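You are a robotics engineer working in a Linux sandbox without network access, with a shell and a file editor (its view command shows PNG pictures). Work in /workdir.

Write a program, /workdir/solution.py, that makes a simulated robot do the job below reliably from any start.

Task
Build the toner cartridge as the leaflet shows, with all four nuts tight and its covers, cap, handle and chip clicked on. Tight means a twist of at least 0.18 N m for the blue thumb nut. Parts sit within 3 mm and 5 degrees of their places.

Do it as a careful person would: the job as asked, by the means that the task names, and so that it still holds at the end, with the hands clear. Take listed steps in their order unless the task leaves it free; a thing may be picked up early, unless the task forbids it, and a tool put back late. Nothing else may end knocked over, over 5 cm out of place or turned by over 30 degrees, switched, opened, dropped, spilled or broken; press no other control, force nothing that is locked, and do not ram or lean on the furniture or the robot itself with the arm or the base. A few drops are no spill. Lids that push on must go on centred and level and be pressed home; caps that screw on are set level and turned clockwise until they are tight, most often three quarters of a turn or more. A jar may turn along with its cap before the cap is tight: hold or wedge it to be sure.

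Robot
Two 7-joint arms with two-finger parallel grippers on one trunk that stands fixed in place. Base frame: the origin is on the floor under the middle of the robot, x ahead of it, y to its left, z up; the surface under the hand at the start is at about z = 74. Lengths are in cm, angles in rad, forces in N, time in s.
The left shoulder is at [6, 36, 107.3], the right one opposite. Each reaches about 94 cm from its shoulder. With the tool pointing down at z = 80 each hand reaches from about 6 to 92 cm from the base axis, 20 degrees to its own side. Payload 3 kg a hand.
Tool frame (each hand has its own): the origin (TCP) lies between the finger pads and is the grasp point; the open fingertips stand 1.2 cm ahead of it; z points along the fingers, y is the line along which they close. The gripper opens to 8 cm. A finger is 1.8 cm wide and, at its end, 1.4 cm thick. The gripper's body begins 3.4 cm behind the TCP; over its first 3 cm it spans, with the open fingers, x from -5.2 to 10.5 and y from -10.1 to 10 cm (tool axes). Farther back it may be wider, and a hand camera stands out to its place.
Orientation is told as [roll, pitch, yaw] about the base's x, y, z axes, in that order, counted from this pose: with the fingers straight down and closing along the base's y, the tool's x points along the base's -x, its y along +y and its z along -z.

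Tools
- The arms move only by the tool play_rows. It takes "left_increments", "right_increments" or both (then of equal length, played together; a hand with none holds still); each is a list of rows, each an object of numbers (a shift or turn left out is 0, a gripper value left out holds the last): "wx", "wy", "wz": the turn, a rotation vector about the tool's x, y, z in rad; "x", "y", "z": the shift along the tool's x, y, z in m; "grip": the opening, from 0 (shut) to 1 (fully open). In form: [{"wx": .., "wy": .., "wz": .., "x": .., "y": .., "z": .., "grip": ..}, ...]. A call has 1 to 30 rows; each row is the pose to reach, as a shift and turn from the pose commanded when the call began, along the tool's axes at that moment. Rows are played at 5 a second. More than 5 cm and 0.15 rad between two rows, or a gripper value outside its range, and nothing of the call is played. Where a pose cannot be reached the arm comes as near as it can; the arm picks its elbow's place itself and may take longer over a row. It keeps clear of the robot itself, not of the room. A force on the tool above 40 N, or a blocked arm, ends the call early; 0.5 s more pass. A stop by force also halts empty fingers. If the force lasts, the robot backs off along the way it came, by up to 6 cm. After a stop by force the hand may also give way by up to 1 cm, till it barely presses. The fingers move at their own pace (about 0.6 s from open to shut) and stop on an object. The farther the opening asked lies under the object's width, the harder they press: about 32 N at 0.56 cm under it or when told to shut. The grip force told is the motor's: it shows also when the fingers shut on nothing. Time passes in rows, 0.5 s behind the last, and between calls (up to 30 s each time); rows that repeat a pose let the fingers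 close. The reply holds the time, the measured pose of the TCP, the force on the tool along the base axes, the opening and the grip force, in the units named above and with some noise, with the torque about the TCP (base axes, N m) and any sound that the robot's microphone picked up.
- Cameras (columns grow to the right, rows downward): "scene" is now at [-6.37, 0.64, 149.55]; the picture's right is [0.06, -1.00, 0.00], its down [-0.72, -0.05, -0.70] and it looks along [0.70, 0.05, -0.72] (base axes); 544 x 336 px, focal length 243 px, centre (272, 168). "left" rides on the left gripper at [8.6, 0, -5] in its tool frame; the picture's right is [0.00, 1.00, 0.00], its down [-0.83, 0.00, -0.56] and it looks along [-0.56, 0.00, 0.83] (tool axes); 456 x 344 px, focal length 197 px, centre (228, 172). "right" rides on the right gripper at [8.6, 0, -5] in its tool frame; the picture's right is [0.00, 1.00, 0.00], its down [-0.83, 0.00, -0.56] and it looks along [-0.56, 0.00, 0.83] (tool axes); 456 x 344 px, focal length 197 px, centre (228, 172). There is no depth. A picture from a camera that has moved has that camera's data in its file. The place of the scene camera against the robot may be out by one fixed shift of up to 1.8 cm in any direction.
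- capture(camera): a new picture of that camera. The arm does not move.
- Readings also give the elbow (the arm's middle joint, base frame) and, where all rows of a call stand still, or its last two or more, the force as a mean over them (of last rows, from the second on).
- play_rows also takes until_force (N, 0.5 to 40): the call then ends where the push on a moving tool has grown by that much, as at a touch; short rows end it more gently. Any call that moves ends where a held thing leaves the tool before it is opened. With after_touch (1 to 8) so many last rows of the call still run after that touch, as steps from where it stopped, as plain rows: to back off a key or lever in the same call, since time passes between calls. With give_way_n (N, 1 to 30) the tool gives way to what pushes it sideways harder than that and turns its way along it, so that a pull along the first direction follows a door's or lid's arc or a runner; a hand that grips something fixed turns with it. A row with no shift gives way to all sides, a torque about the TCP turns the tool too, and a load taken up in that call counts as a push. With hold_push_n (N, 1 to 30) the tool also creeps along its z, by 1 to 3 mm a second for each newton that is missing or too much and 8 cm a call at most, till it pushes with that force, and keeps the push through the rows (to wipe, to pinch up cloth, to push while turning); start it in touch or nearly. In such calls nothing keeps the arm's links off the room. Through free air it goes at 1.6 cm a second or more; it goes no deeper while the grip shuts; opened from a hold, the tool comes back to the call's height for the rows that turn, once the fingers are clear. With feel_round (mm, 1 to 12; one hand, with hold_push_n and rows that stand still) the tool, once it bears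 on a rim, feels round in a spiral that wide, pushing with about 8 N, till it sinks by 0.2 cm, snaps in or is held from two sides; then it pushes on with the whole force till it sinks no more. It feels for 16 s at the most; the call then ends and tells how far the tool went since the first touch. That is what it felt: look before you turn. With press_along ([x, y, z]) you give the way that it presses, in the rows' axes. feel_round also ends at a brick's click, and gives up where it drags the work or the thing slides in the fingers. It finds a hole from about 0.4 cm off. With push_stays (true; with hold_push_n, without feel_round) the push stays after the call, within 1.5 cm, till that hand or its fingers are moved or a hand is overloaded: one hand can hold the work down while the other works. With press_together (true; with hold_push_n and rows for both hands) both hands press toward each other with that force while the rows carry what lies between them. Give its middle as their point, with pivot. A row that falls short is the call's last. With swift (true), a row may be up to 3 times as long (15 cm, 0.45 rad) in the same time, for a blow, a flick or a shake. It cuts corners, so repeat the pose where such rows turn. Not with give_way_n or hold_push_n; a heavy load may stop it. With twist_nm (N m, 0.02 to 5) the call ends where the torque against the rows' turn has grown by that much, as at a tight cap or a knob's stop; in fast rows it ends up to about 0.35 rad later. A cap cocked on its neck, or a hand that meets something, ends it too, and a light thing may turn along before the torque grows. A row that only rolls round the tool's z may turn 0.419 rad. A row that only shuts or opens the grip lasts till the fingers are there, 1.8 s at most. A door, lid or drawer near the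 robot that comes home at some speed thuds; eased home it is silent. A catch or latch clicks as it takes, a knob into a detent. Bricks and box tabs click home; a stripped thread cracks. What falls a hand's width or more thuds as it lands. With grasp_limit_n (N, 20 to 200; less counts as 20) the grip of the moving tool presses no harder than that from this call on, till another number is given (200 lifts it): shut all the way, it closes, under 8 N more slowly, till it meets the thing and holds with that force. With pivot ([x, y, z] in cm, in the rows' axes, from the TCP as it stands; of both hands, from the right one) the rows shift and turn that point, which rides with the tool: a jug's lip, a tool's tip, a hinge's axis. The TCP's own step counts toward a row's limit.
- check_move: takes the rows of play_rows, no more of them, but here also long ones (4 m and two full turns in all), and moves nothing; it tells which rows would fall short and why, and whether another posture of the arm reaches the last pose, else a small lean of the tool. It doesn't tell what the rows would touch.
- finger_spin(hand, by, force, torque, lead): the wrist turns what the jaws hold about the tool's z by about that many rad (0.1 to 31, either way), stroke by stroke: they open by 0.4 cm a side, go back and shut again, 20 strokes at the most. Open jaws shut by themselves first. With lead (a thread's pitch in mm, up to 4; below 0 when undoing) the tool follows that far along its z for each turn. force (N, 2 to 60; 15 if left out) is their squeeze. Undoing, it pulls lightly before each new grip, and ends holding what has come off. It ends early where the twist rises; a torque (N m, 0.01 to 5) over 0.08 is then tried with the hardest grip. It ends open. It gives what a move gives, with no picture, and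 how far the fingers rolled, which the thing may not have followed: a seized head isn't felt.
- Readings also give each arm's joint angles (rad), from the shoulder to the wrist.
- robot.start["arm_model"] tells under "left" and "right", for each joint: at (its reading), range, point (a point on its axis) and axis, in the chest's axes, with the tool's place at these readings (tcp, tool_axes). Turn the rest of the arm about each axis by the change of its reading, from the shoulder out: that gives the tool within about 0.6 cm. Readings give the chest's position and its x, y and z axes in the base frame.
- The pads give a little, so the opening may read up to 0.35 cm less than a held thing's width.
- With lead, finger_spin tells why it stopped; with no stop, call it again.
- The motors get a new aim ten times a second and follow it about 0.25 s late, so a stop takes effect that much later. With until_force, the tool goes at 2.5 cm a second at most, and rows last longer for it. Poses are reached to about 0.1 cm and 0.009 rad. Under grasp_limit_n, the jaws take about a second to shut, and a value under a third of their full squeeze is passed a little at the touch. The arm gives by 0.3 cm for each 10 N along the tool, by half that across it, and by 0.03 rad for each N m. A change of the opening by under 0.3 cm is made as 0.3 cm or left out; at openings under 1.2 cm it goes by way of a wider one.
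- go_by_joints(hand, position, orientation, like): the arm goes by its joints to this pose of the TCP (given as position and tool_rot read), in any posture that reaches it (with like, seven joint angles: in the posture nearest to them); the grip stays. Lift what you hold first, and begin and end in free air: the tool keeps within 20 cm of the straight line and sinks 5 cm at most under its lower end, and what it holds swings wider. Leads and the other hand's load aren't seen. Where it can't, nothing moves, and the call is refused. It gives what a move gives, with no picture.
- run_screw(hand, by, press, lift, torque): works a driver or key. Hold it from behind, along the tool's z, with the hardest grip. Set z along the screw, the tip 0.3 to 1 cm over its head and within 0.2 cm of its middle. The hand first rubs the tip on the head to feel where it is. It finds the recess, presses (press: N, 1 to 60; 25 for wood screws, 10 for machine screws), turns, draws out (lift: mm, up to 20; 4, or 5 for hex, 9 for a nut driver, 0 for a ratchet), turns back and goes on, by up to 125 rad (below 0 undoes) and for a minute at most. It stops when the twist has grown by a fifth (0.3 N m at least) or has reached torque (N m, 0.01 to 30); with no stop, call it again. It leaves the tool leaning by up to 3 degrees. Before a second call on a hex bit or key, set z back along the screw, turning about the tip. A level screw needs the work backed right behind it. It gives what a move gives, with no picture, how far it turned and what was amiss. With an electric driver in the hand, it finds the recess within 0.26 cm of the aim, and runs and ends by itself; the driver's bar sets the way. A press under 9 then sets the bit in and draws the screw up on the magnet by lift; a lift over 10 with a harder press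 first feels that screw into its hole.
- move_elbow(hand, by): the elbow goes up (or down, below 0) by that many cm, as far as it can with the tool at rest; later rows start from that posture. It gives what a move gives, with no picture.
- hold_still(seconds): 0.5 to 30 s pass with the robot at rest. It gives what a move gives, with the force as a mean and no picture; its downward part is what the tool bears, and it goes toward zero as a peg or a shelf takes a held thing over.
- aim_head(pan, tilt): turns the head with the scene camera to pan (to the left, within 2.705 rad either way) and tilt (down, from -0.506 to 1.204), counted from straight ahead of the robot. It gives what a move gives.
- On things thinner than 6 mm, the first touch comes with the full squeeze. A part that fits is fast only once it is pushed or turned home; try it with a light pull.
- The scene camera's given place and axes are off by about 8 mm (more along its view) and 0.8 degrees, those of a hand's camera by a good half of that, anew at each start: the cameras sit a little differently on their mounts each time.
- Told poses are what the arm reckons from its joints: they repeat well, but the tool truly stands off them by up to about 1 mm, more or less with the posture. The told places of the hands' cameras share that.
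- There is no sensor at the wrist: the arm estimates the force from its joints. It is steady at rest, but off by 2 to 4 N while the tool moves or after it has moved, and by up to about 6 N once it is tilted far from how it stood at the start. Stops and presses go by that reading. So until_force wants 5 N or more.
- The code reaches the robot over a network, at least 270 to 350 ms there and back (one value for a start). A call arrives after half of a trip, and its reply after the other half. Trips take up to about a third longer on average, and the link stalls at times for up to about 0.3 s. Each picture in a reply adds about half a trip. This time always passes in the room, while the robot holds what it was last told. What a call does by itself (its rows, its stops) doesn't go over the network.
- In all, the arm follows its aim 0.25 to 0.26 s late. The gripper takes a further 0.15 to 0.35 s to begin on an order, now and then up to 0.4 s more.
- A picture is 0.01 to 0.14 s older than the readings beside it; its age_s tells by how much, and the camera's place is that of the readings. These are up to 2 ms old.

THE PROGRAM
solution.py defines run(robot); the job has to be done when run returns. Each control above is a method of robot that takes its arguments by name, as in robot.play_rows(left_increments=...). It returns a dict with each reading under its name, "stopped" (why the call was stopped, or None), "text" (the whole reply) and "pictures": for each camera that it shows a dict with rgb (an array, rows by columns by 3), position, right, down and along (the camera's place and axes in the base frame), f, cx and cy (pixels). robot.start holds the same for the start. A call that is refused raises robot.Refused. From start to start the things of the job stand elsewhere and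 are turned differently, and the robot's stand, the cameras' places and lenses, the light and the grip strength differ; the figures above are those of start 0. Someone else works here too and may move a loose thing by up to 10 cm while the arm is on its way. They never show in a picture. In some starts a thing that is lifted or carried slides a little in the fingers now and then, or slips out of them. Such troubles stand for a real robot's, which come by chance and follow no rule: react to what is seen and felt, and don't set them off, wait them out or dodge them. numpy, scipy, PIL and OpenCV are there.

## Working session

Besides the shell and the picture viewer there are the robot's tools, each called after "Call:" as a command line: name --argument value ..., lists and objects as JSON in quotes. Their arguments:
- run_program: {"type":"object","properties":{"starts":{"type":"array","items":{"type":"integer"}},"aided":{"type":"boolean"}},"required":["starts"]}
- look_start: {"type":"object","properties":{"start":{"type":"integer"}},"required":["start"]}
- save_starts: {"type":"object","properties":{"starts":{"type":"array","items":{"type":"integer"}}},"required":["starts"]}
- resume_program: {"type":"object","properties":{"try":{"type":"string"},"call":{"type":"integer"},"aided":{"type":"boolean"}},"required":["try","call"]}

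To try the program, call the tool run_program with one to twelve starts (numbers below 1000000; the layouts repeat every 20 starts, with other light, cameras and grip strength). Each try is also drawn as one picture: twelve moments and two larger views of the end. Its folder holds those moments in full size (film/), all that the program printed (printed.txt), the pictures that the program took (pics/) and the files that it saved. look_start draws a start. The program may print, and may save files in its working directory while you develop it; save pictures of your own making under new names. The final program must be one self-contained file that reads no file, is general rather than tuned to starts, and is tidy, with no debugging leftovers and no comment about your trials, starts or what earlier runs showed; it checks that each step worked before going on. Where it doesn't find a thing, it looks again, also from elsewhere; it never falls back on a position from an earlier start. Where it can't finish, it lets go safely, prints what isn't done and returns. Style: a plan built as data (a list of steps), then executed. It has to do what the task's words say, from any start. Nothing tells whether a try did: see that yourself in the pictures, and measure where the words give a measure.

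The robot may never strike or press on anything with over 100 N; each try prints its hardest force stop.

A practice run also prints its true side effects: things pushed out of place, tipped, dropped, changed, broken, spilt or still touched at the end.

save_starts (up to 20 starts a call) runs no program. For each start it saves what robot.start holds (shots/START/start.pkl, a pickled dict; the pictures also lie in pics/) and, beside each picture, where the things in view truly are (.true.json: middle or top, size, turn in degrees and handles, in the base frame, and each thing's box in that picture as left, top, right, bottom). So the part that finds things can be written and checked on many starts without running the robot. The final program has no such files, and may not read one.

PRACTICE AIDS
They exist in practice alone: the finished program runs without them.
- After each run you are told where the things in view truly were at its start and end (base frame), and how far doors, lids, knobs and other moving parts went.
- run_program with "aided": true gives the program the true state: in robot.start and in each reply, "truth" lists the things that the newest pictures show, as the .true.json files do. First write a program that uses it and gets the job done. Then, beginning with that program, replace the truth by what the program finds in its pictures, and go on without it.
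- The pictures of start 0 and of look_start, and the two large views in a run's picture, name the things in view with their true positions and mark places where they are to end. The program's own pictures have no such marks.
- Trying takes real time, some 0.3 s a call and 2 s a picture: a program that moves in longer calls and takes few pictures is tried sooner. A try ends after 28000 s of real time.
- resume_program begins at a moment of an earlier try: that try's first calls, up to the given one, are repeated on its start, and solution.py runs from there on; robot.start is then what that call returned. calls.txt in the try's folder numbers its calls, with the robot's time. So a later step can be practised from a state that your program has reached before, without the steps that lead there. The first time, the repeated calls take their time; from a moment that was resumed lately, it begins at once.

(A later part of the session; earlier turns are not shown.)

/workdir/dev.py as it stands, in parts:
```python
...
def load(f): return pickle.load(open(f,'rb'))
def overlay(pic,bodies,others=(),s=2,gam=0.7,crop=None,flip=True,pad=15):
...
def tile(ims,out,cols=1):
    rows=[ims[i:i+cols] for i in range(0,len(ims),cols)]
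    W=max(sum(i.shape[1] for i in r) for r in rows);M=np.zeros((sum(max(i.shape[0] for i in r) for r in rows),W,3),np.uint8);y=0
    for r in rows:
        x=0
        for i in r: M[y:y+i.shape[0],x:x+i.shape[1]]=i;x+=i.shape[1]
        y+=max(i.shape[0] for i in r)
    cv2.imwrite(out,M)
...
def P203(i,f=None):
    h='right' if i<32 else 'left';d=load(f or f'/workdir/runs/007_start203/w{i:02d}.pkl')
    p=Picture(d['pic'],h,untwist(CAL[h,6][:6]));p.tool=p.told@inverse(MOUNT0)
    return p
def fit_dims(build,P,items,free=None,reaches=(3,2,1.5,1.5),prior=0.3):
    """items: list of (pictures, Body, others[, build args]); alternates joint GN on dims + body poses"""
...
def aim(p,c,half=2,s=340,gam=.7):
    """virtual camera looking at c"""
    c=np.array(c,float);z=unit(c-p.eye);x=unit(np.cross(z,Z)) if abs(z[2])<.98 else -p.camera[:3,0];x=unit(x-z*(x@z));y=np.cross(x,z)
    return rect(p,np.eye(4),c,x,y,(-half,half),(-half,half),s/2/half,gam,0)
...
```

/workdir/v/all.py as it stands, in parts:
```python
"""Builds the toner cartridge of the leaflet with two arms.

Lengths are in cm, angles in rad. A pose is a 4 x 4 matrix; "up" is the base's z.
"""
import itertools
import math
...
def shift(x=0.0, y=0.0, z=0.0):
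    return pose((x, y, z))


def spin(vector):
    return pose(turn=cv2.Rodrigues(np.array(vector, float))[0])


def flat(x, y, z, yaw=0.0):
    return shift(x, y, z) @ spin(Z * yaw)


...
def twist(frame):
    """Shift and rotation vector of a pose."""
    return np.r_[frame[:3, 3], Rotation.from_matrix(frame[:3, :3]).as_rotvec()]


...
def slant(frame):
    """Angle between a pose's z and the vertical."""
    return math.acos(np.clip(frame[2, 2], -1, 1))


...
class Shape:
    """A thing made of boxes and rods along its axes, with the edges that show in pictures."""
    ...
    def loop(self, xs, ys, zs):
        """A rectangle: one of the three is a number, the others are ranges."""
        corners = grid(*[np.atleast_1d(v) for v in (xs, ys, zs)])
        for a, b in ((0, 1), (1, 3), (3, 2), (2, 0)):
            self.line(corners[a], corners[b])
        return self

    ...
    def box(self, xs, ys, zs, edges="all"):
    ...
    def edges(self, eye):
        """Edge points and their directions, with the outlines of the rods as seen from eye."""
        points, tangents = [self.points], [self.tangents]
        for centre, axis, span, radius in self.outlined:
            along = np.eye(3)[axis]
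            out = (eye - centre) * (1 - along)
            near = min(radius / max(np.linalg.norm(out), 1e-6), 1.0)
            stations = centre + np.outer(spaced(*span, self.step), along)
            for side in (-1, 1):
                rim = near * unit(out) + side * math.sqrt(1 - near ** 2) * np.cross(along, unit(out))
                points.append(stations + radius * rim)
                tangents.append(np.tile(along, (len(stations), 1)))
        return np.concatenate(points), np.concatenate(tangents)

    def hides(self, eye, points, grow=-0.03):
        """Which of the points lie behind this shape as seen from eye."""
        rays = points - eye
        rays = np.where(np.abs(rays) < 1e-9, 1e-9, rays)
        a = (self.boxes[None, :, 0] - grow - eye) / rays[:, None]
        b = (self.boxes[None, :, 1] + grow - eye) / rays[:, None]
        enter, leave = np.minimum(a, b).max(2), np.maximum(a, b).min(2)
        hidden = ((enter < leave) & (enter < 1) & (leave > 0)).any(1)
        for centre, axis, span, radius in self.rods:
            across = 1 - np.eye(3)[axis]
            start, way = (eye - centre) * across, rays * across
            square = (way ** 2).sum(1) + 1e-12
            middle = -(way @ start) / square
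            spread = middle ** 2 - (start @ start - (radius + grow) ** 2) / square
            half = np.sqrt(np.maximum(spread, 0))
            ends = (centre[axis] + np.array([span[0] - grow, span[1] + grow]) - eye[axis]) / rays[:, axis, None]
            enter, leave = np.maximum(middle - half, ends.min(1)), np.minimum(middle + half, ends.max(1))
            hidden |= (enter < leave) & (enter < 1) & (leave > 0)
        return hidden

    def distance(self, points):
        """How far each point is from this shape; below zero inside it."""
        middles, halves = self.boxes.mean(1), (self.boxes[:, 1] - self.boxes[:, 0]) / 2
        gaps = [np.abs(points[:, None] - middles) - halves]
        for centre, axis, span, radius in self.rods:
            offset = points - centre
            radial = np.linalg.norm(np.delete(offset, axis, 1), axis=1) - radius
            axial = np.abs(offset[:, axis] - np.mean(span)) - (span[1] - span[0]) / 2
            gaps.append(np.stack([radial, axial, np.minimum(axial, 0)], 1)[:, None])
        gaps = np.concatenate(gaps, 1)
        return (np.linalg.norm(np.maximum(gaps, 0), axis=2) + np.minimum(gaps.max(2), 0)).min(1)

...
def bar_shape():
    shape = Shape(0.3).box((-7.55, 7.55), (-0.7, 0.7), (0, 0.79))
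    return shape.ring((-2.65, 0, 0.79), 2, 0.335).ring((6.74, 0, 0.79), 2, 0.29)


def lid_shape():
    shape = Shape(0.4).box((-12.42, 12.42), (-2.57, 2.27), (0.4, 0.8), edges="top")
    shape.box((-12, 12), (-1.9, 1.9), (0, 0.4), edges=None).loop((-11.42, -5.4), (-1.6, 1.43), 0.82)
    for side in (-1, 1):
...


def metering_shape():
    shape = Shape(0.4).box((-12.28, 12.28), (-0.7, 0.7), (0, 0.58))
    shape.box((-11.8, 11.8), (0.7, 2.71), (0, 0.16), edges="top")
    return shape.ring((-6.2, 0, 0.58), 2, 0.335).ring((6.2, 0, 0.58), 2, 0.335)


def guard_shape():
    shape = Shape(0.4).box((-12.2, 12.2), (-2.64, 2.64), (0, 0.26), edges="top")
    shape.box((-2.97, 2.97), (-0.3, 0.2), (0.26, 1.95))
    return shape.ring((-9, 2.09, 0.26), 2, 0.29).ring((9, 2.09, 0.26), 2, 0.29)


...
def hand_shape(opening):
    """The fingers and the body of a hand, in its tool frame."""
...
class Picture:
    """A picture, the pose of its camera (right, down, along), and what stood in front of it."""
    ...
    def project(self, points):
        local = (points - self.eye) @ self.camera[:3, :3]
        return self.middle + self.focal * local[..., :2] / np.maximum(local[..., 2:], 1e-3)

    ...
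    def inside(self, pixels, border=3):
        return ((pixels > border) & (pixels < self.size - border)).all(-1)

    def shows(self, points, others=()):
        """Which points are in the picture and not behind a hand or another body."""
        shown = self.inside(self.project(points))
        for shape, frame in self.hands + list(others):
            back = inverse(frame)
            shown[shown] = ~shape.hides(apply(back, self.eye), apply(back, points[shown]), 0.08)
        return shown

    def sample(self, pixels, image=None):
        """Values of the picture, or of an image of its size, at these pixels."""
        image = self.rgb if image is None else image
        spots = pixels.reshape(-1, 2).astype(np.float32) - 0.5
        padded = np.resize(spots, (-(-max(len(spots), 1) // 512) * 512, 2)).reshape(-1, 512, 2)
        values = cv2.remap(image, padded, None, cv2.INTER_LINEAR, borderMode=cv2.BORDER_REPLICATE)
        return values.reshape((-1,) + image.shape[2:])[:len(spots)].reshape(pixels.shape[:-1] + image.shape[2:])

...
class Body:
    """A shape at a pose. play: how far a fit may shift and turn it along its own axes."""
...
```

View /workdir/v/a.png

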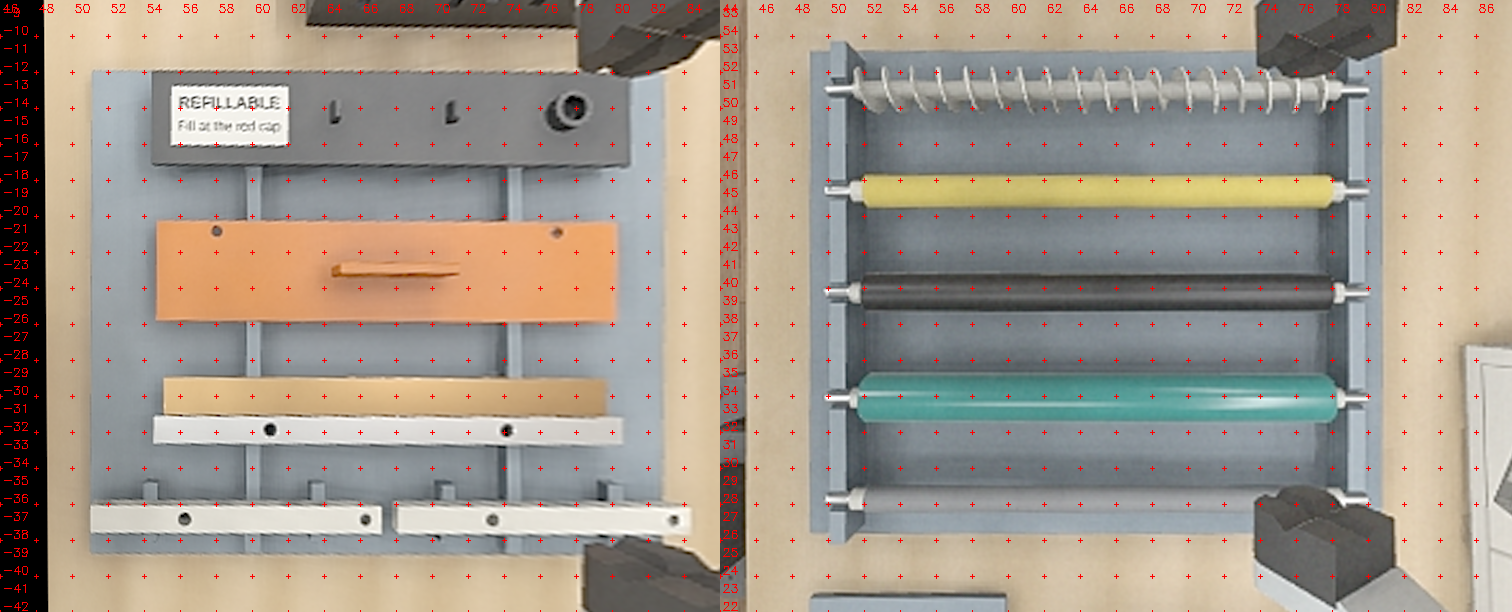

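```bash
cd /workdir && cat > dims6.py <<'E'
from dev import *
def mk(P,n):
    s=Shape(.6)
    if n=='tray':
        s.box((-P['a'],P['a']),(-P['b'],P['b']),(0,P['h']),edges='top')
        for k in(-1,1):
            s.box((k*P['r']-P['w'],k*P['r']+P['w']),(-P['c'],P['c']),(P['h'],1.5),edges='top')
        for x in(-8-P['q'],-8+P['q'],8-P['q'],8+P['q']): s.box((x-P['w'],x+P['w']),(P['y0'],P['y1']),(P['h'],1.5),edges='top')
    if n=='mat': s.box((-P['a'],P['a']),(-P['b'],P['b']),(0,P['h']))
    if n=='rack':
        s.box((-P['a'],P['a']),(-P['b'],P['b']),(0,P['h']),edges='top')
        for k in(-1,1): s.box((k*P['r']-P['w'],k*P['r']+P['w']),(-P['c'],P['c']),(P['h'],P['t']),edges='top')
    if n=='leaf': s.box((0,.3),(-P['b'],P['b']),(0,P['t']),edges=None).loop(0,(-P['b'],P['b']),(0,P['t']))
    return s
def H(p): p.hands=[(hand_shape(8),p.tool)];return p
T=load('v/tray.pkl');O=list(zip((lid_shape(),guard_shape(),metering_shape(),bar_shape(),bar_shape()),T))
b=Body(None,flat(67,-25.3,74),(1,1,1e-4,1e-4,1e-4,.1));fit_dims(mk,dict(a=15.9,b=13.4,h=.6,r=7,w=.4,c=13,q=4.5,y0=-12.4,y1=-9.4),[([H(P203(i)) for i in range(17,32)],b,O,'tray')],reaches=(4,3,2,1.5));print(twist(b.frame))
ims=[overlay(H(P203(24)),[b],O,1.5)]
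b=Body(None,flat(64.9,39.7,74),(1,1,1e-4,1e-4,1e-4,.1));fit_dims(mk,dict(a=15.9,b=13.4,h=.6,r=13.4,w=.4,c=13,t=2.7),[([H(P203(i)) for i in range(53,60)],b,[],'rack')],reaches=(4,3,2,1.5));print(twist(b.frame))
ims+=[overlay(H(P203(55)),[b],[],1.5)]
b=Body(None,flat(54.4,8.65,74),(1,1,1e-4,1e-4,1e-4,.1));fit_dims(mk,dict(a=5.4,b=14,h=.6),[([H(P203(i)) for i in range(49,53)],b,[],'mat')],reaches=(4,3,2,1.5));print(twist(b.frame))
b=Body(None,shift(85,7,74)@spin(Y*.5236),(1,3,1e-4,1e-4,.02,.05))
p=H(P203(0));ims+=[overlay(p,[Body(mk(dict(b=21,t=30),'leaf'),b.frame)],[],1.5)]
d=load('shots/203/start.pkl');p=Picture(d['pictures']['scene'],'scene');ims+=[overlay(p,[Body(mk(dict(b=21,t=30),'leaf'),b.frame)],[],3,crop=(150,50,400,220))]
tile(ims,'v/a.png',2)
E
python3 dims6.py
```

```text
a=15.976 b=13.476 h=0.534 r=6.987 w=0.373 c=12.946(±0.03) q=4.491 y0=-12.344(±0.03) y1=-9.187 | med 0.204
[ 67.011 -25.391  74.      0.     -0.     -0.004]
a=15.950 b=13.412 h=0.589 r=13.184 w=0.405 c=12.775 t=2.910 | med 0.22
[64.907 39.743 74.     0.     0.    -0.001]
a=5.483 b=14.005(±0.03) h=0.519 | med 0.21
[54.439  8.737 74.    -0.    -0.    -0.001]
```

View /workdir/v/a.png

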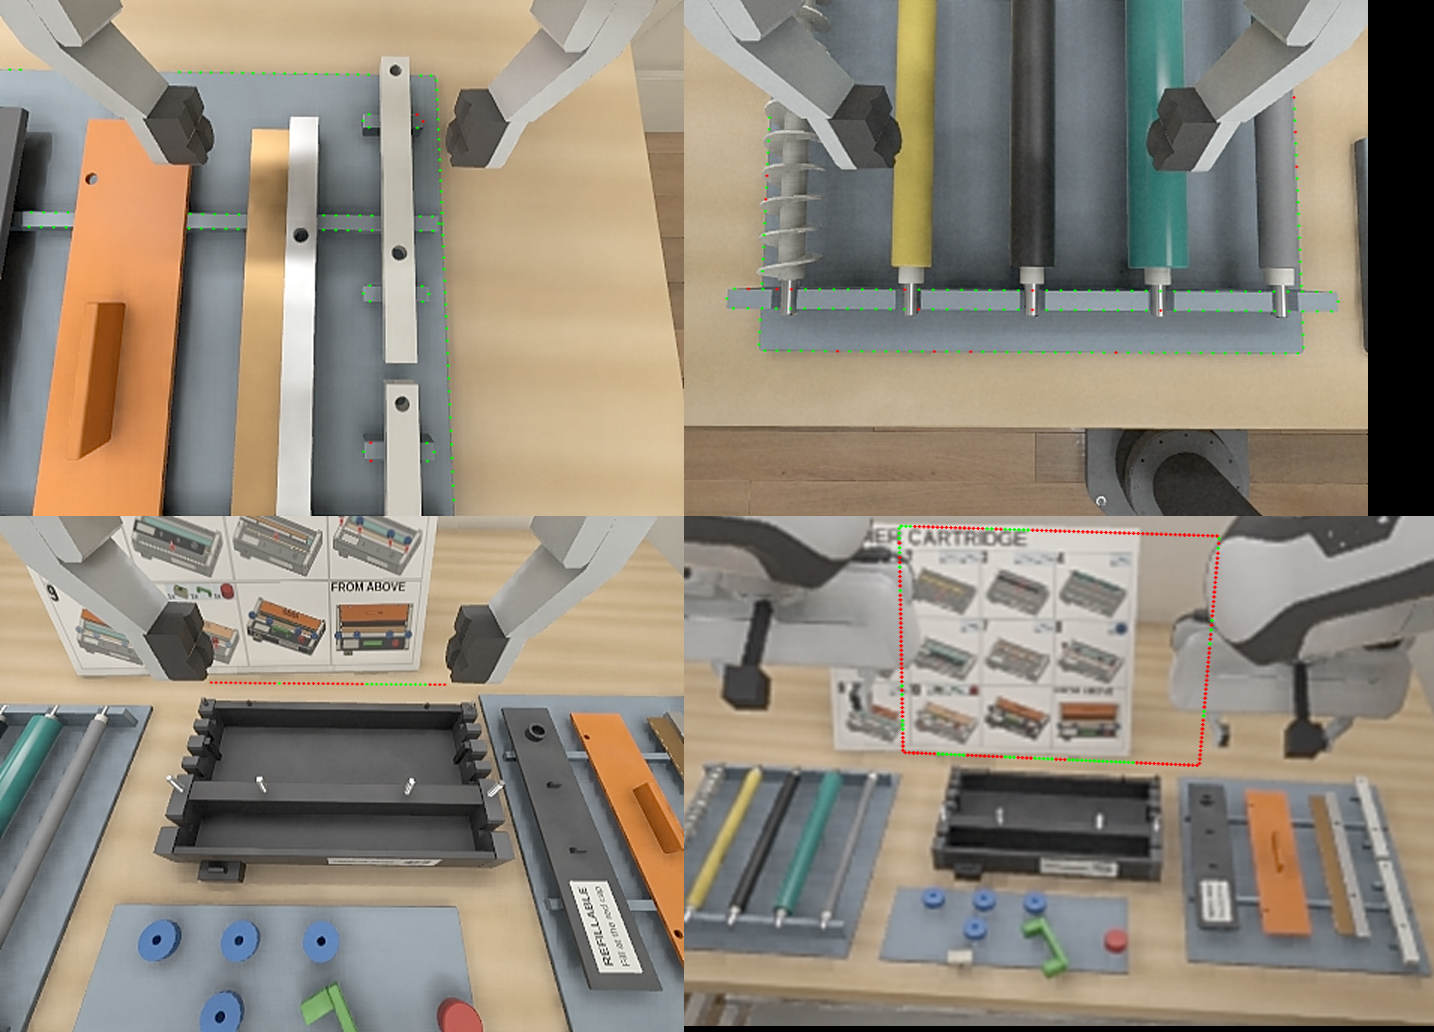

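```bash
cd /workdir && mkdir -p old && cp -r src old/src_ctx2 && cat > src/10_geometry.py <<'E'
"""Builds the toner cartridge of the leaflet with two arms.

Every thing is known by its shape and colours and is found in the pictures of the hand cameras.
PLAN, at the end, lists the steps. Lengths are in cm, angles in rad; a pose is a 4 x 4 matrix.
"""
import itertools
import math
from dataclasses import dataclass, field

import cv2
import numpy as np
from scipy import ndimage
from scipy.spatial.transform import Rotation

# ---------------------------------------------------------------- poses

X, Y, Z = np.eye(3)
HALF = math.pi / 2
RANDOM = np.random.default_rng(0)


def unit(v):
    return v / np.maximum(np.linalg.norm(v, axis=-1, keepdims=True), 1e-9)


def wrap(angle):
    return (angle + math.pi) % (2 * math.pi) - math.pi


def pose(at=(0, 0, 0), turn=np.eye(3)):
    """One pose, or many if given many places or turns."""
    at, turn = np.asarray(at, float), np.asarray(turn, float)
    out = np.tile(np.eye(4), np.broadcast_shapes(at.shape[:-1], turn.shape[:-2]) + (1, 1))
    out[..., :3, 3], out[..., :3, :3] = at, turn
    return out


def shift(x=0.0, y=0.0, z=0.0):
    return pose((x, y, z))


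def spin(vector):
    return pose(turn=Rotation.from_rotvec(vector).as_matrix())


def flat(x, y, z, yaw=0.0):
    return shift(x, y, z) @ spin(Z * yaw)


def inverse(frame):
    return np.linalg.inv(frame)


def apply(frame, points):
    return np.asarray(points, float) @ frame[:3, :3].T + frame[:3, 3]


def twist(frame):
    """Shift and rotation vector of a pose."""
    return np.r_[frame[:3, 3], Rotation.from_matrix(frame[:3, :3]).as_rotvec()]


def untwist(six):
    return pose(six[..., :3]) @ spin(six[..., 3:])


def heading(frame):
    return math.atan2(frame[1, 0], frame[0, 0])


def slant(frame):
    """Angle between a pose's z and the vertical."""
    return np.arccos(np.clip(frame[..., 2, 2], -1, 1))


def apart(a, b):
    """Distance and angle between two poses."""
    error = twist(inverse(a) @ b)
    return np.linalg.norm(error[:3]), np.linalg.norm(error[3:])


def spaced(low, high, step):
    count = max(1, int(round((high - low) / step)))
    return low + (np.arange(count) + 0.5) * (high - low) / count


def grid(*axes):
    return np.stack(np.meshgrid(*axes, indexing="ij"), -1).reshape(-1, len(axes))


def some(count, total):
    """So many indices, spread evenly over a total."""
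    return np.linspace(0, total - 1, count).round().astype(int)


# ---------------------------------------------------------------- shapes

# Each paint: log(red / green), log(blue / green), log brightness, and how far each of them strays.
PALETTE = {
    "slate": (-0.06, 0.04, 4.7, 0.03, 0.03, 0.35),
    "black": (0.02, -0.03, 3.8, 0.05, 0.05, 0.45),
    "grey": (0.01, -0.01, 4.75, 0.03, 0.04, 0.3),
    "white": (0.03, -0.06, 5.2, 0.04, 0.05, 0.3),
    "cream": (0.06, -0.16, 5.1, 0.04, 0.05, 0.3),
    "brown": (0.3, -0.55, 4.6, 0.08, 0.15, 0.4),
    "yellow": (0.1, -0.8, 4.8, 0.07, 0.2, 0.4),
    "teal": (-0.7, -0.1, 4.5, 0.25, 0.08, 0.4),
    "orange": (0.55, -0.65, 4.8, 0.12, 0.2, 0.4),
    "blue": (-0.45, 0.4, 4.5, 0.15, 0.12, 0.4),
    "red": (1.0, -0.05, 4.3, 0.25, 0.12, 0.4),
    "green": (-0.4, -0.7, 4.5, 0.12, 0.2, 0.4),
}
PAINTS = list(PALETTE)
DIRECTIONS = np.array([(math.sqrt(1 - z * z) * math.cos(2.4 * i), math.sqrt(1 - z * z) * math.sin(2.4 * i), z)
                       for i, z in enumerate(spaced(-1, 1, 2 / 64))])


class Shape:
    """A thing made of boxes and rods along its axes.

    lines holds the edges that show in pictures (point, direction); skin holds points of its
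    surface (point, index of the paint there).
    """

    def __init__(self, paint="black", step=0.5):
        self.paint, self.step = paint, step
        self.boxes, self.rods = np.zeros((0, 2, 3)), []
        self.lines, self.skin = np.zeros((0, 6)), np.zeros((0, 4))
        self.sketches = {}

    def line(self, a, b):
        way = unit(np.subtract(b, a, dtype=float))
        points = a + np.outer(spaced(0, math.dist(a, b), self.step), way)
        self.lines = np.r_[self.lines, np.c_[points, np.tile(way, (len(points), 1))]]
        return self

    def loop(self, xs, ys, zs):
        """The edges of a rectangle: one of the three is a number, the others are ranges."""
        corners = grid(*[np.atleast_1d(v) for v in (xs, ys, zs)])
        for a, b in ((0, 1), (1, 3), (3, 2), (2, 0)):
            self.line(corners[a], corners[b])
        return self

    def circle(self, centre, axis, radius):
        along, u, v = np.roll(np.eye(3), -axis, 0)
        angles = spaced(0, 2 * math.pi, min(self.step / radius, 0.5))[:, None]
        out = u * np.cos(angles) + v * np.sin(angles)
        return np.c_[centre + radius * out, np.cross(along, out)]

    def ring(self, centre, axis, radius):
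        self.lines = np.r_[self.lines, self.circle(centre, axis, radius)]
        return self

    def coat(self, points, paint):
        self.skin = np.r_[self.skin, np.c_[points, np.full(len(points), PAINTS.index(paint or self.paint))]]

    def label(self, xs, ys, zs, paint):
        """A rectangle of another paint on one of the faces."""
        low, high = np.array([(np.min(v), np.max(v)) for v in (xs, ys, zs)]).T
        under = ((self.skin[:, :3] > low - 0.05) & (self.skin[:, :3] < high + 0.05)).all(1)
        self.skin[under, 3] = PAINTS.index(paint)
        return self.loop(xs, ys, zs)

    def box(self, xs, ys, zs, edges="all", paint=None):
        spans = xs, ys, zs = sorted(xs), sorted(ys), sorted(zs)
        self.boxes = np.r_[self.boxes, np.array(spans, float).T[None]]
        for face in range(3):
            self.coat(grid(*[span if i == face else spaced(*span, self.step) for i, span in enumerate(spans)]), paint)
        if edges:
            self.loop(xs, ys, zs[1])
        if edges == "all":
            self.loop(xs, ys, zs[0])
            for x, y in itertools.product(xs, ys):
                self.line((x, y, zs[0]), (x, y, zs[1]))
        return self

    def rod(self, centre, axis, span, radius, rims=(0, 1), outlined=True, paint=None):
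        centre, along = np.array(centre, float), np.eye(3)[axis]
        self.rods.append((centre, axis, sorted(span), radius, outlined))
        hoops = [(station, radius) for station in spaced(*sorted(span), self.step)]
        for station, size in hoops + list(itertools.product(span, spaced(0, radius, self.step))):
            self.coat(self.circle(centre + along * station, axis, size)[:, :3], paint)
        for end in rims:
            self.ring(centre + along * span[end], axis, radius)
        return self

    def add(self, other, frame):
        """Joins another shape to this one; the frame turns it by quarter turns about z only."""
        turn = frame[:3, :3].round()
        self.boxes = np.r_[self.boxes, np.sort(apply(frame, other.boxes), axis=1)]
        for centre, axis, span, radius, outlined in other.rods:
            along = turn[:, axis]
            self.rods.append((apply(frame, centre), int(np.abs(along).argmax()),
                              sorted(np.multiply(span, along.sum())), radius, outlined))
        self.lines = np.r_[self.lines, np.c_[apply(frame, other.lines[:, :3]), other.lines[:, 3:] @ turn.T]]
        self.skin = np.r_[self.skin, np.c_[apply(frame, other.skin[:, :3]), other.skin[:, 3]]]
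        self.sketches = {}
        return self

    def edges(self, eye):
        """Edge points and their directions, with the outlines of the rods as seen from eye."""
        lines = [self.lines]
        for centre, axis, span, radius, outlined in self.rods:
            along = np.eye(3)[axis]
            out = (eye - centre) * (1 - along)
            near = min(radius / max(np.linalg.norm(out), 1e-6), 1.0)
            stations = centre + np.outer(spaced(*span, self.step), along)
            for side in (-1, 1) if outlined else ():
                rim = near * unit(out) + side * math.sqrt(1 - near ** 2) * np.cross(along, unit(out))
                lines.append(np.c_[stations + radius * rim, np.tile(along, (len(stations), 1))])
        return np.hsplit(np.concatenate(lines), 2)

    def hides(self, eye, points, grow=-0.03):
        """Which of the points lie behind this shape as seen from eye."""
        rays = points - eye
        rays = np.where(np.abs(rays) < 1e-9, 1e-9, rays)
        a = (self.boxes[:, 0] - grow - eye).T[..., None] / rays.T[:, None]
        b = (self.boxes[:, 1] + grow - eye).T[..., None] / rays.T[:, None]
        enter, leave = np.minimum(a, b).max(0), np.maximum(a, b).min(0)
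        hidden = ((enter < leave) & (enter < 1) & (leave > 0)).any(0)
        for centre, axis, span, radius, _ in self.rods:
            across = 1 - np.eye(3)[axis]
            start, way = (eye - centre) * across, rays * across
            square = (way ** 2).sum(1) + 1e-12
            middle = -(way @ start) / square
            half = np.sqrt(np.maximum(middle ** 2 - (start @ start - (radius + grow) ** 2) / square, 0))
            ends = (centre[axis] + np.array([[span[0] - grow], [span[1] + grow]]) - eye[axis]) / rays[:, axis]
            enter, leave = np.maximum(middle - half, ends.min(0)), np.minimum(middle + half, ends.max(0))
            hidden |= (enter < leave) & (enter < 1) & (leave > 0)
        return hidden

    def distance(self, points):
        """How far each point is from this shape; below zero inside it."""
        middles, halves = self.boxes.mean(1), (self.boxes[:, 1] - self.boxes[:, 0]) / 2
        gaps = [np.abs(points.T[:, None] - middles.T[..., None]) - halves.T[..., None]]
        for centre, axis, span, radius, _ in self.rods:
            offset = np.roll((points - centre).T, -axis, 0)
            axial = np.abs(offset[0] - (span[0] + span[1]) / 2) - (span[1] - span[0]) / 2
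            gaps.append(np.array([np.hypot(offset[1], offset[2]) - radius, axial, np.minimum(axial, 0)])[:, None])
        gaps = np.concatenate(gaps, 1)
        return (np.sqrt((np.maximum(gaps, 0) ** 2).sum(0)) + np.minimum(gaps.max(0), 0)).min(0)

    @property
    def middle(self):
        return (self.skin[:, :3].min(0) + self.skin[:, :3].max(0)) / 2

    @property
    def radius(self):
        return float(np.linalg.norm(np.ptp(self.skin[:, :3], axis=0))) / 2

    def sketch(self, direction, count=64):
        """The shape as seen from one of DIRECTIONS.

        Gives points on its skin with their paints, points on its edges with their directions, and
        points just outside its outline.
        """
        if direction not in self.sketches:
            view = DIRECTIONS[direction]
            eye = self.middle + 60 * view
            skin = self.skin[RANDOM.permutation(len(self.skin))[:12 * count]]
            skin = skin[~self.hides(eye, skin[:, :3])]
            points, ways = self.edges(eye)
            shown = ~self.hides(eye, points) & (np.abs(ways @ view) < 0.95)
            points, ways = points[shown], ways[shown]
            across = unit(np.cross(ways, view)) * min(1.2 * self.step, 0.6)
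            halo = np.r_[points + across, points - across]
            halo = halo[~self.hides(eye, eye + 2 * (halo - eye), 0.5 * min(self.step, 0.5))]
            edges = some(count, len(points))
            self.sketches[direction] = np.c_[skin[some(count, len(skin))], points[edges], ways[edges],
                                             halo[some(count, len(halo))]]
        return self.sketches[direction]
E
cat > src/20_shapes.py <<'E'


# ---------------------------------------------------------------- the things

TABLE, PLATE, RAIL = 74.0, 0.58, 1.5
WALL, END_WALL = 3.6, 3.8
STUD_X, PIN_X, HOPPER_X = -2.34, 7.05, -5.27
SLOTS = {"auger": (-5.245, 1.6), "supply": (-0.437, 1.67), "developer": (1.463, 2.06),
         "drum": (3.815, 1.9), "charge": (5.765, 2.46)}


def housing_shape():
    """x points to the rear, y to the left; the origin is under the middle of the box."""
    shape = Shape().box((-7.84, 7.84), (-14, 14), (0.06, 0.3), edges=None).loop((-7.84, 7.84), (-14, 14), 0.06)
    for xs in ((-7.84, -7.27), (-3.23, -1.49), (6.88, 7.84)):
        shape.box(xs, (-12.6, 12.6), (0, WALL - 0.03), edges="top")
    cuts = [-7.84] + [x + side for x, _ in SLOTS.values() for side in (-0.345, 0.345)] + [7.84]
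    for side in (-1, 1):
        ys = (side * 12.6, side * 14)
        for front, rear in zip(cuts[::2], cuts[1::2]):
            shape.box((front, rear), ys, (0, END_WALL - 0.2), edges=None)
            shape.box((front + 0.185 * (front > -7), rear - 0.185 * (rear < 7)), ys, (3.5, END_WALL), edges="top")
        for x in cuts:
            shape.line((x, ys[1], 0 if abs(x) > 7 else 2.4), (x, ys[1], END_WALL - 0.2))
        for x, bottom in SLOTS.values():
            shape.box((x - 0.345, x + 0.345), ys, (0, bottom), edges=None)
        shape.box((2.3, 2.9), (side * 12.15, side * 12.6), (0, WALL), edges=None)
        for x, y, top, radius in ((STUD_X, 6.2, 5.45, 0.3), (STUD_X, 13.3, 5.9, 0.3),
                                  (PIN_X, 13.3, 4.65, 0.25), (7.3, 9, 4.0, 0.25)):
            shape.rod((x, side * y, 0), 2, (WALL, top), radius, (), False, "white" if top > 5 else None)
    shape.box((-9.43, -7.84), (7.85, 11.2), (0.06, 1.53)).box((-8.9, -8.56), (8.84, 10.22), (1.53, 2.3), edges=None)
    return shape.label(-7.84, (-8.8, 0.3), (0.75, 3.1), "white")


def roller_shape(paint, radius, core=None):
    """A roller along x; an auger has a core, and flights out to the radius."""
    shape = Shape(paint).rod((0, 0, 0), 0, (-11.78, 11.78), core or radius, () if core else (0, 1))
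    for side in (-1, 1):
        shape.rod((0, 0, 0), 0, (side * 11.78, side * 12.5), 0.5, rims=(1,), paint="white")
        shape.rod((0, 0, 0), 0, (side * 12.5, side * 13.88), 0.3, rims=(1,), paint="white")
    return shape


def bar_shape():
    shape = Shape("white", 0.3).box((-7.55, 7.55), (-0.7, 0.7), (0, 0.79))
    for z in (0, 0.79):
        shape.ring((-2.65, 0, z), 2, 0.335).ring((6.74, 0, z), 2, 0.29)
    return shape


def lid_shape():
    shape = Shape("black", 0.4).box((-12.42, 12.42), (-2.57, 2.27), (0.4, 0.8), edges="top")
    shape.box((-12, 12), (-1.9, 1.9), (0, 0.4), edges=None).label((-11.42, -5.4), (-1.6, 1.43), 0.82, "white")
    for side in (-1, 1):
        shape.box((side * 2.8, side * 3.2), (-0.5, 0.5), (0.8, 1.6))
    return shape.rod((8.8, 0, 0), 2, (0.8, 1.63), 0.9, rims=(1,)).ring((8.8, 0, 1.63), 2, 0.63)


def metering_shape():
    shape = Shape("white", 0.4).box((-12.28, 12.28), (-0.7, 0.7), (0, 0.58))
    shape.box((-11.8, 11.8), (0.7, 2.71), (0, 0.16), edges="top", paint="brown")
    return shape.ring((-6.2, 0, 0.58), 2, 0.335).ring((6.2, 0, 0.58), 2, 0.335)


def guard_shape():
    shape = Shape("orange", 0.4).box((-12.2, 12.2), (-2.64, 2.64), (0, 0.26), edges="top")
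    shape.box((-2.97, 2.97), (-0.3, 0.2), (0.26, 1.95))
    return shape.ring((-9, 2.09, 0.26), 2, 0.29).ring((9, 2.09, 0.26), 2, 0.29)


def nut_shape():
    shape = Shape("blue", 0.2).rod((0, 0, 0), 2, (0.5, 1.5), 1.3).rod((0, 0, 0), 2, (0, 0.5), 0.7, rims=(0,))
    return shape.ring((0, 0, 1.5), 2, 0.31).ring((0, 0, 0), 2, 0.31)


def cap_shape():
    return Shape("red", 0.2).rod((0, 0, 0), 2, (0, 1.42), 1.29).ring((0, 0, 0), 2, 0.95)


def chip_shape():
    return Shape("cream", 0.2).box((-1.29, 1.29), (-0.56, 0.56), (0, 1.48))


def handle_shape():
    shape = Shape("green", 0.3).box((-3.55, 3.55), (-0.74, 0.74), (2.05, 2.75))
    for side in (-1, 1):
        shape.box((side * 2.4, side * 3.58), (-0.78, 0.78), (0, 2.05))
    return shape


def mat_shape():
    return Shape("slate", 0.7).box((-5.47, 5.47), (-14, 14), (0.03, PLATE))


def tray_shape():
    shape = Shape("slate", 0.8).box((-15.97, 15.97), (-13.46, 13.46), (0.03, PLATE))
    for x in (-7, 7):
        shape.box((x - 0.38, x + 0.38), (-12.95, 12.95), (PLATE, RAIL), edges="top")
    for x in (-12.5, -3.5, 3.5, 12.5):
        shape.box((x - 0.38, x + 0.38), (-12.35, -9.2), (PLATE, RAIL), edges="top")
    return shape


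def rack_shape():
    shape = Shape("slate", 0.8).box((-15.96, 15.96), (-13.42, 13.42), (0.03, PLATE))
    for x in (-13.2, 13.2):
        shape.box((x - 0.4, x + 0.4), (-12.8, 12.8), (PLATE, 2.9), edges="top")
    return shape


def leaflet_shape():
    return Shape("white", 1.0).box((0, 0.6), (-21, 21), (0, 30), edges=None).loop(0, (-21, 21), (0, 30))


def hand_shape(opening):
    """The fingers of a hand, in its tool frame."""
    shape = Shape("black", 0.45)
    for side in (-1, 1):
        inner = side * opening / 2
        shape.box((-0.9, 0.9), (inner, inner + side * 1.4), (-0.6, 1.22), edges=None)
        shape.box((-1.0, 1.0), (inner + side * 0.8, inner + side * 2.0), (-1.4, -0.6), edges=None)
        shape.box((-1.1, 1.1), (inner + side * 0.8, inner + side * 2.6), (-3.6, -1.4), edges=None)
    return shape
E
cat > pal.py <<'E'
from dev import *
def feat(rgb):
    l=np.log(cv2.GaussianBlur(np.asarray(rgb,np.float32),(0,0),.7)+8);return np.stack([l[...,0]-l[...,1],l[...,2]-l[...,1],l.mean(-1)],-1)
T=load('v/tray.pkl');S=load('v/small.pkl')
B=dict(housing=(housing_shape(),flat(71.027,4.808,74,-.008)),tray=(tray_shape(),flat(67.01,-25.39,74,-.004)),rack=(rack_shape(),flat(64.9,39.74,74)),mat=(mat_shape(),flat(54.44,8.74,74)),leaf=(leaflet_shape(),shift(85.5,16.5,74)@spin(Y*.5236)))
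for n,s,f in zip(('lid','guard','met','bar1','bar2'),(lid_shape(),guard_shape(),metering_shape(),bar_shape(),bar_shape()),T):B[n]=(s,f)
for n,s,f in zip(('chip','handle','cap','nut1','nut2','nut3','nut4'),(chip_shape(),handle_shape(),cap_shape())+(nut_shape(),)*4,S):B[n]=(s,f)
for n,s,y in(('auger',roller_shape('white',1.05,.5),50.15),('supply',roller_shape('yellow',.8),44.94),('dev',roller_shape('black',1),39.74),('drum',roller_shape('teal',1.2),34.38),('charge',roller_shape('grey',.65),29.15)):B[n]=(s,flat(64.9,y,76.6))
D={}
for i in range(0,60,2):
    p=P203(i);p.hands=[(hand_shape(8),p.tool)];f=feat(p.rgb)-np.array([-.08+.06,.048-.04,0] if i<32 else [-.1+.06,.063-.04,0],np.float32)
    for n,(s,F) in B.items():
        k=s.skin[RANDOM.permutation(len(s.skin))[:300]];k=k[~s.hides(apply(inverse(F),p.eye),k[:,:3])];P=apply(F,k[:,:3])
        m=p.shows(P,[v for q,v in B.items() if q!=n])
        if m.sum():
            v=p.sample(p.project(P[m]),f)
            for c in set(k[m,3]): D.setdefault((n.rstrip('1234'),PAINTS[int(c)]),[]).append(v[k[m,3]==c])
for k,v in D.items():
    v=np.concatenate(v);q=np.percentile(v,[16,50,84],axis=0);print(k,len(v),q[:,0].round(2),q[:,1].round(2),q[:,2].round(2))
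E
python3 pal.py
```

```text
('housing', 'black') 1728 [0.02 0.03 0.06] [-0.06 -0.03 -0.01] [3.33 3.91 4.36]
('housing', 'white') 117 [0.03 0.04 0.09] [-0.12 -0.04 -0.02] [4.43 4.81 5.14]
('tray', 'slate') 613 [-0.07 -0.06 -0.01] [-0.01  0.03  0.04] [4.01 4.66 4.94]
('rack', 'slate') 571 [-0.07 -0.06 -0.04] [0.01 0.04 0.05] [4.2  4.63 4.9 ]
('mat', 'slate') 1532 [-0.07 -0.06 -0.05] [0.03 0.04 0.05] [4.67 4.9  5.06]
('leaf', 'white') 623 [0.05 0.06 0.16] [-0.2  -0.08 -0.07] [4.61 5.15 5.35]
('lid', 'black') 1053 [0.01 0.02 0.03] [-0.03 -0.01 -0.  ] [4.17 4.38 4.53]
('lid', 'white') 168 [0.03 0.03 0.04] [-0.06 -0.05 -0.04] [4.86 5.24 5.43]
('guard', 'orange') 1539 [0.52 0.58 0.62] [-0.85 -0.66 -0.5 ] [4.49 4.69 4.86]
('met', 'white') 491 [0.03 0.06 0.18] [-0.22 -0.08 -0.03] [4.44 4.86 5.26]
('met', 'brown') 836 [0.21 0.29 0.33] [-0.51 -0.44 -0.26] [4.28 4.54 4.93]
('handle', 'green') 1347 [-0.42 -0.35 -0.22] [-0.65 -0.55 -0.3 ] [4.02 4.38 4.77]
('cap', 'red') 1582 [0.43 0.86 0.97] [-0.18 -0.11 -0.01] [3.93 4.47 4.68]
('nut', 'blue') 6957 [-0.41 -0.32 -0.22] [0.27 0.37 0.43] [4.06 4.57 4.77]
('dev', 'black') 719 [-0.06  0.01  0.05] [-0.08 -0.02  0.02] [3.49 4.11 4.55]
('drum', 'white') 40 [-0.16 -0.03  0.01] [-0.06 -0.04 -0.02] [4.42 4.77 5.07]
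('drum', 'teal') 1014 [-0.74 -0.45 -0.2 ] [-0.07 -0.05 -0.  ] [3.98 4.4  4.78]
('charge', 'grey') 1538 [-0.03  0.01  0.03] [-0.03 -0.01  0.01] [4.21 4.53 4.89]
('charge', 'white') 82 [0.01 0.02 0.05] [-0.07 -0.05 -0.02] [4.43 4.92 5.24]
('chip', 'cream') 1046 [-0.07 -0.02  0.07] [-0.15 -0.1   0.05] [4.43 4.82 5.18]
('auger', 'white') 738 [0.04 0.05 0.09] [-0.15 -0.1  -0.07] [4.51 4.84 5.13]
('supply', 'yellow') 683 [0.08 0.14 0.16] [-0.82 -0.63 -0.34] [4.43 4.86 5.09]
('supply', 'white') 45 [0.01 0.05 0.09] [-0.17 -0.09 -0.04] [4.48 4.89 5.15]
('dev', 'white') 49 [-0.04  0.01  0.04] [-0.07 -0.04  0.01] [4.29 4.68 5.05]
('bar', 'white') 1973 [0.03 0.04 0.06] [-0.1  -0.08 -0.07] [4.65 5.03 5.28]
```

```bash
cd /workdir && python3 - <<'E'
from dev import *
S=load('v/small.pkl');c=apply(S[0],(0,0,.74))
ims=[]
for i in range(60):
    try:p=P203(i)
    except: continue
    if p.inside(p.project(c),12) and np.linalg.norm(p.eye-c)<26: ims.append(aim(p,c,2,260));print(i,end=' ')
import json
for s in range(10):
  for k in (0,1):
    d=load(f'runs/005_start{s}/s{k}.pkl');p=Picture(d['pic'],'r')
    t=[q for h in('left','right','scene') for q in json.load(open(f'shots/{s}/pics/000_{h}.true.json'))['things'] if 'chip' in q['name']]
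    if t and p.inside(p.project(np.array(t[0]['centre'])),10): ims.append(aim(p,t[0]['centre'],2.5,260))
tile(ims[:28],'v/a.png',7)
E
```

```text
49 50 51 52 
```

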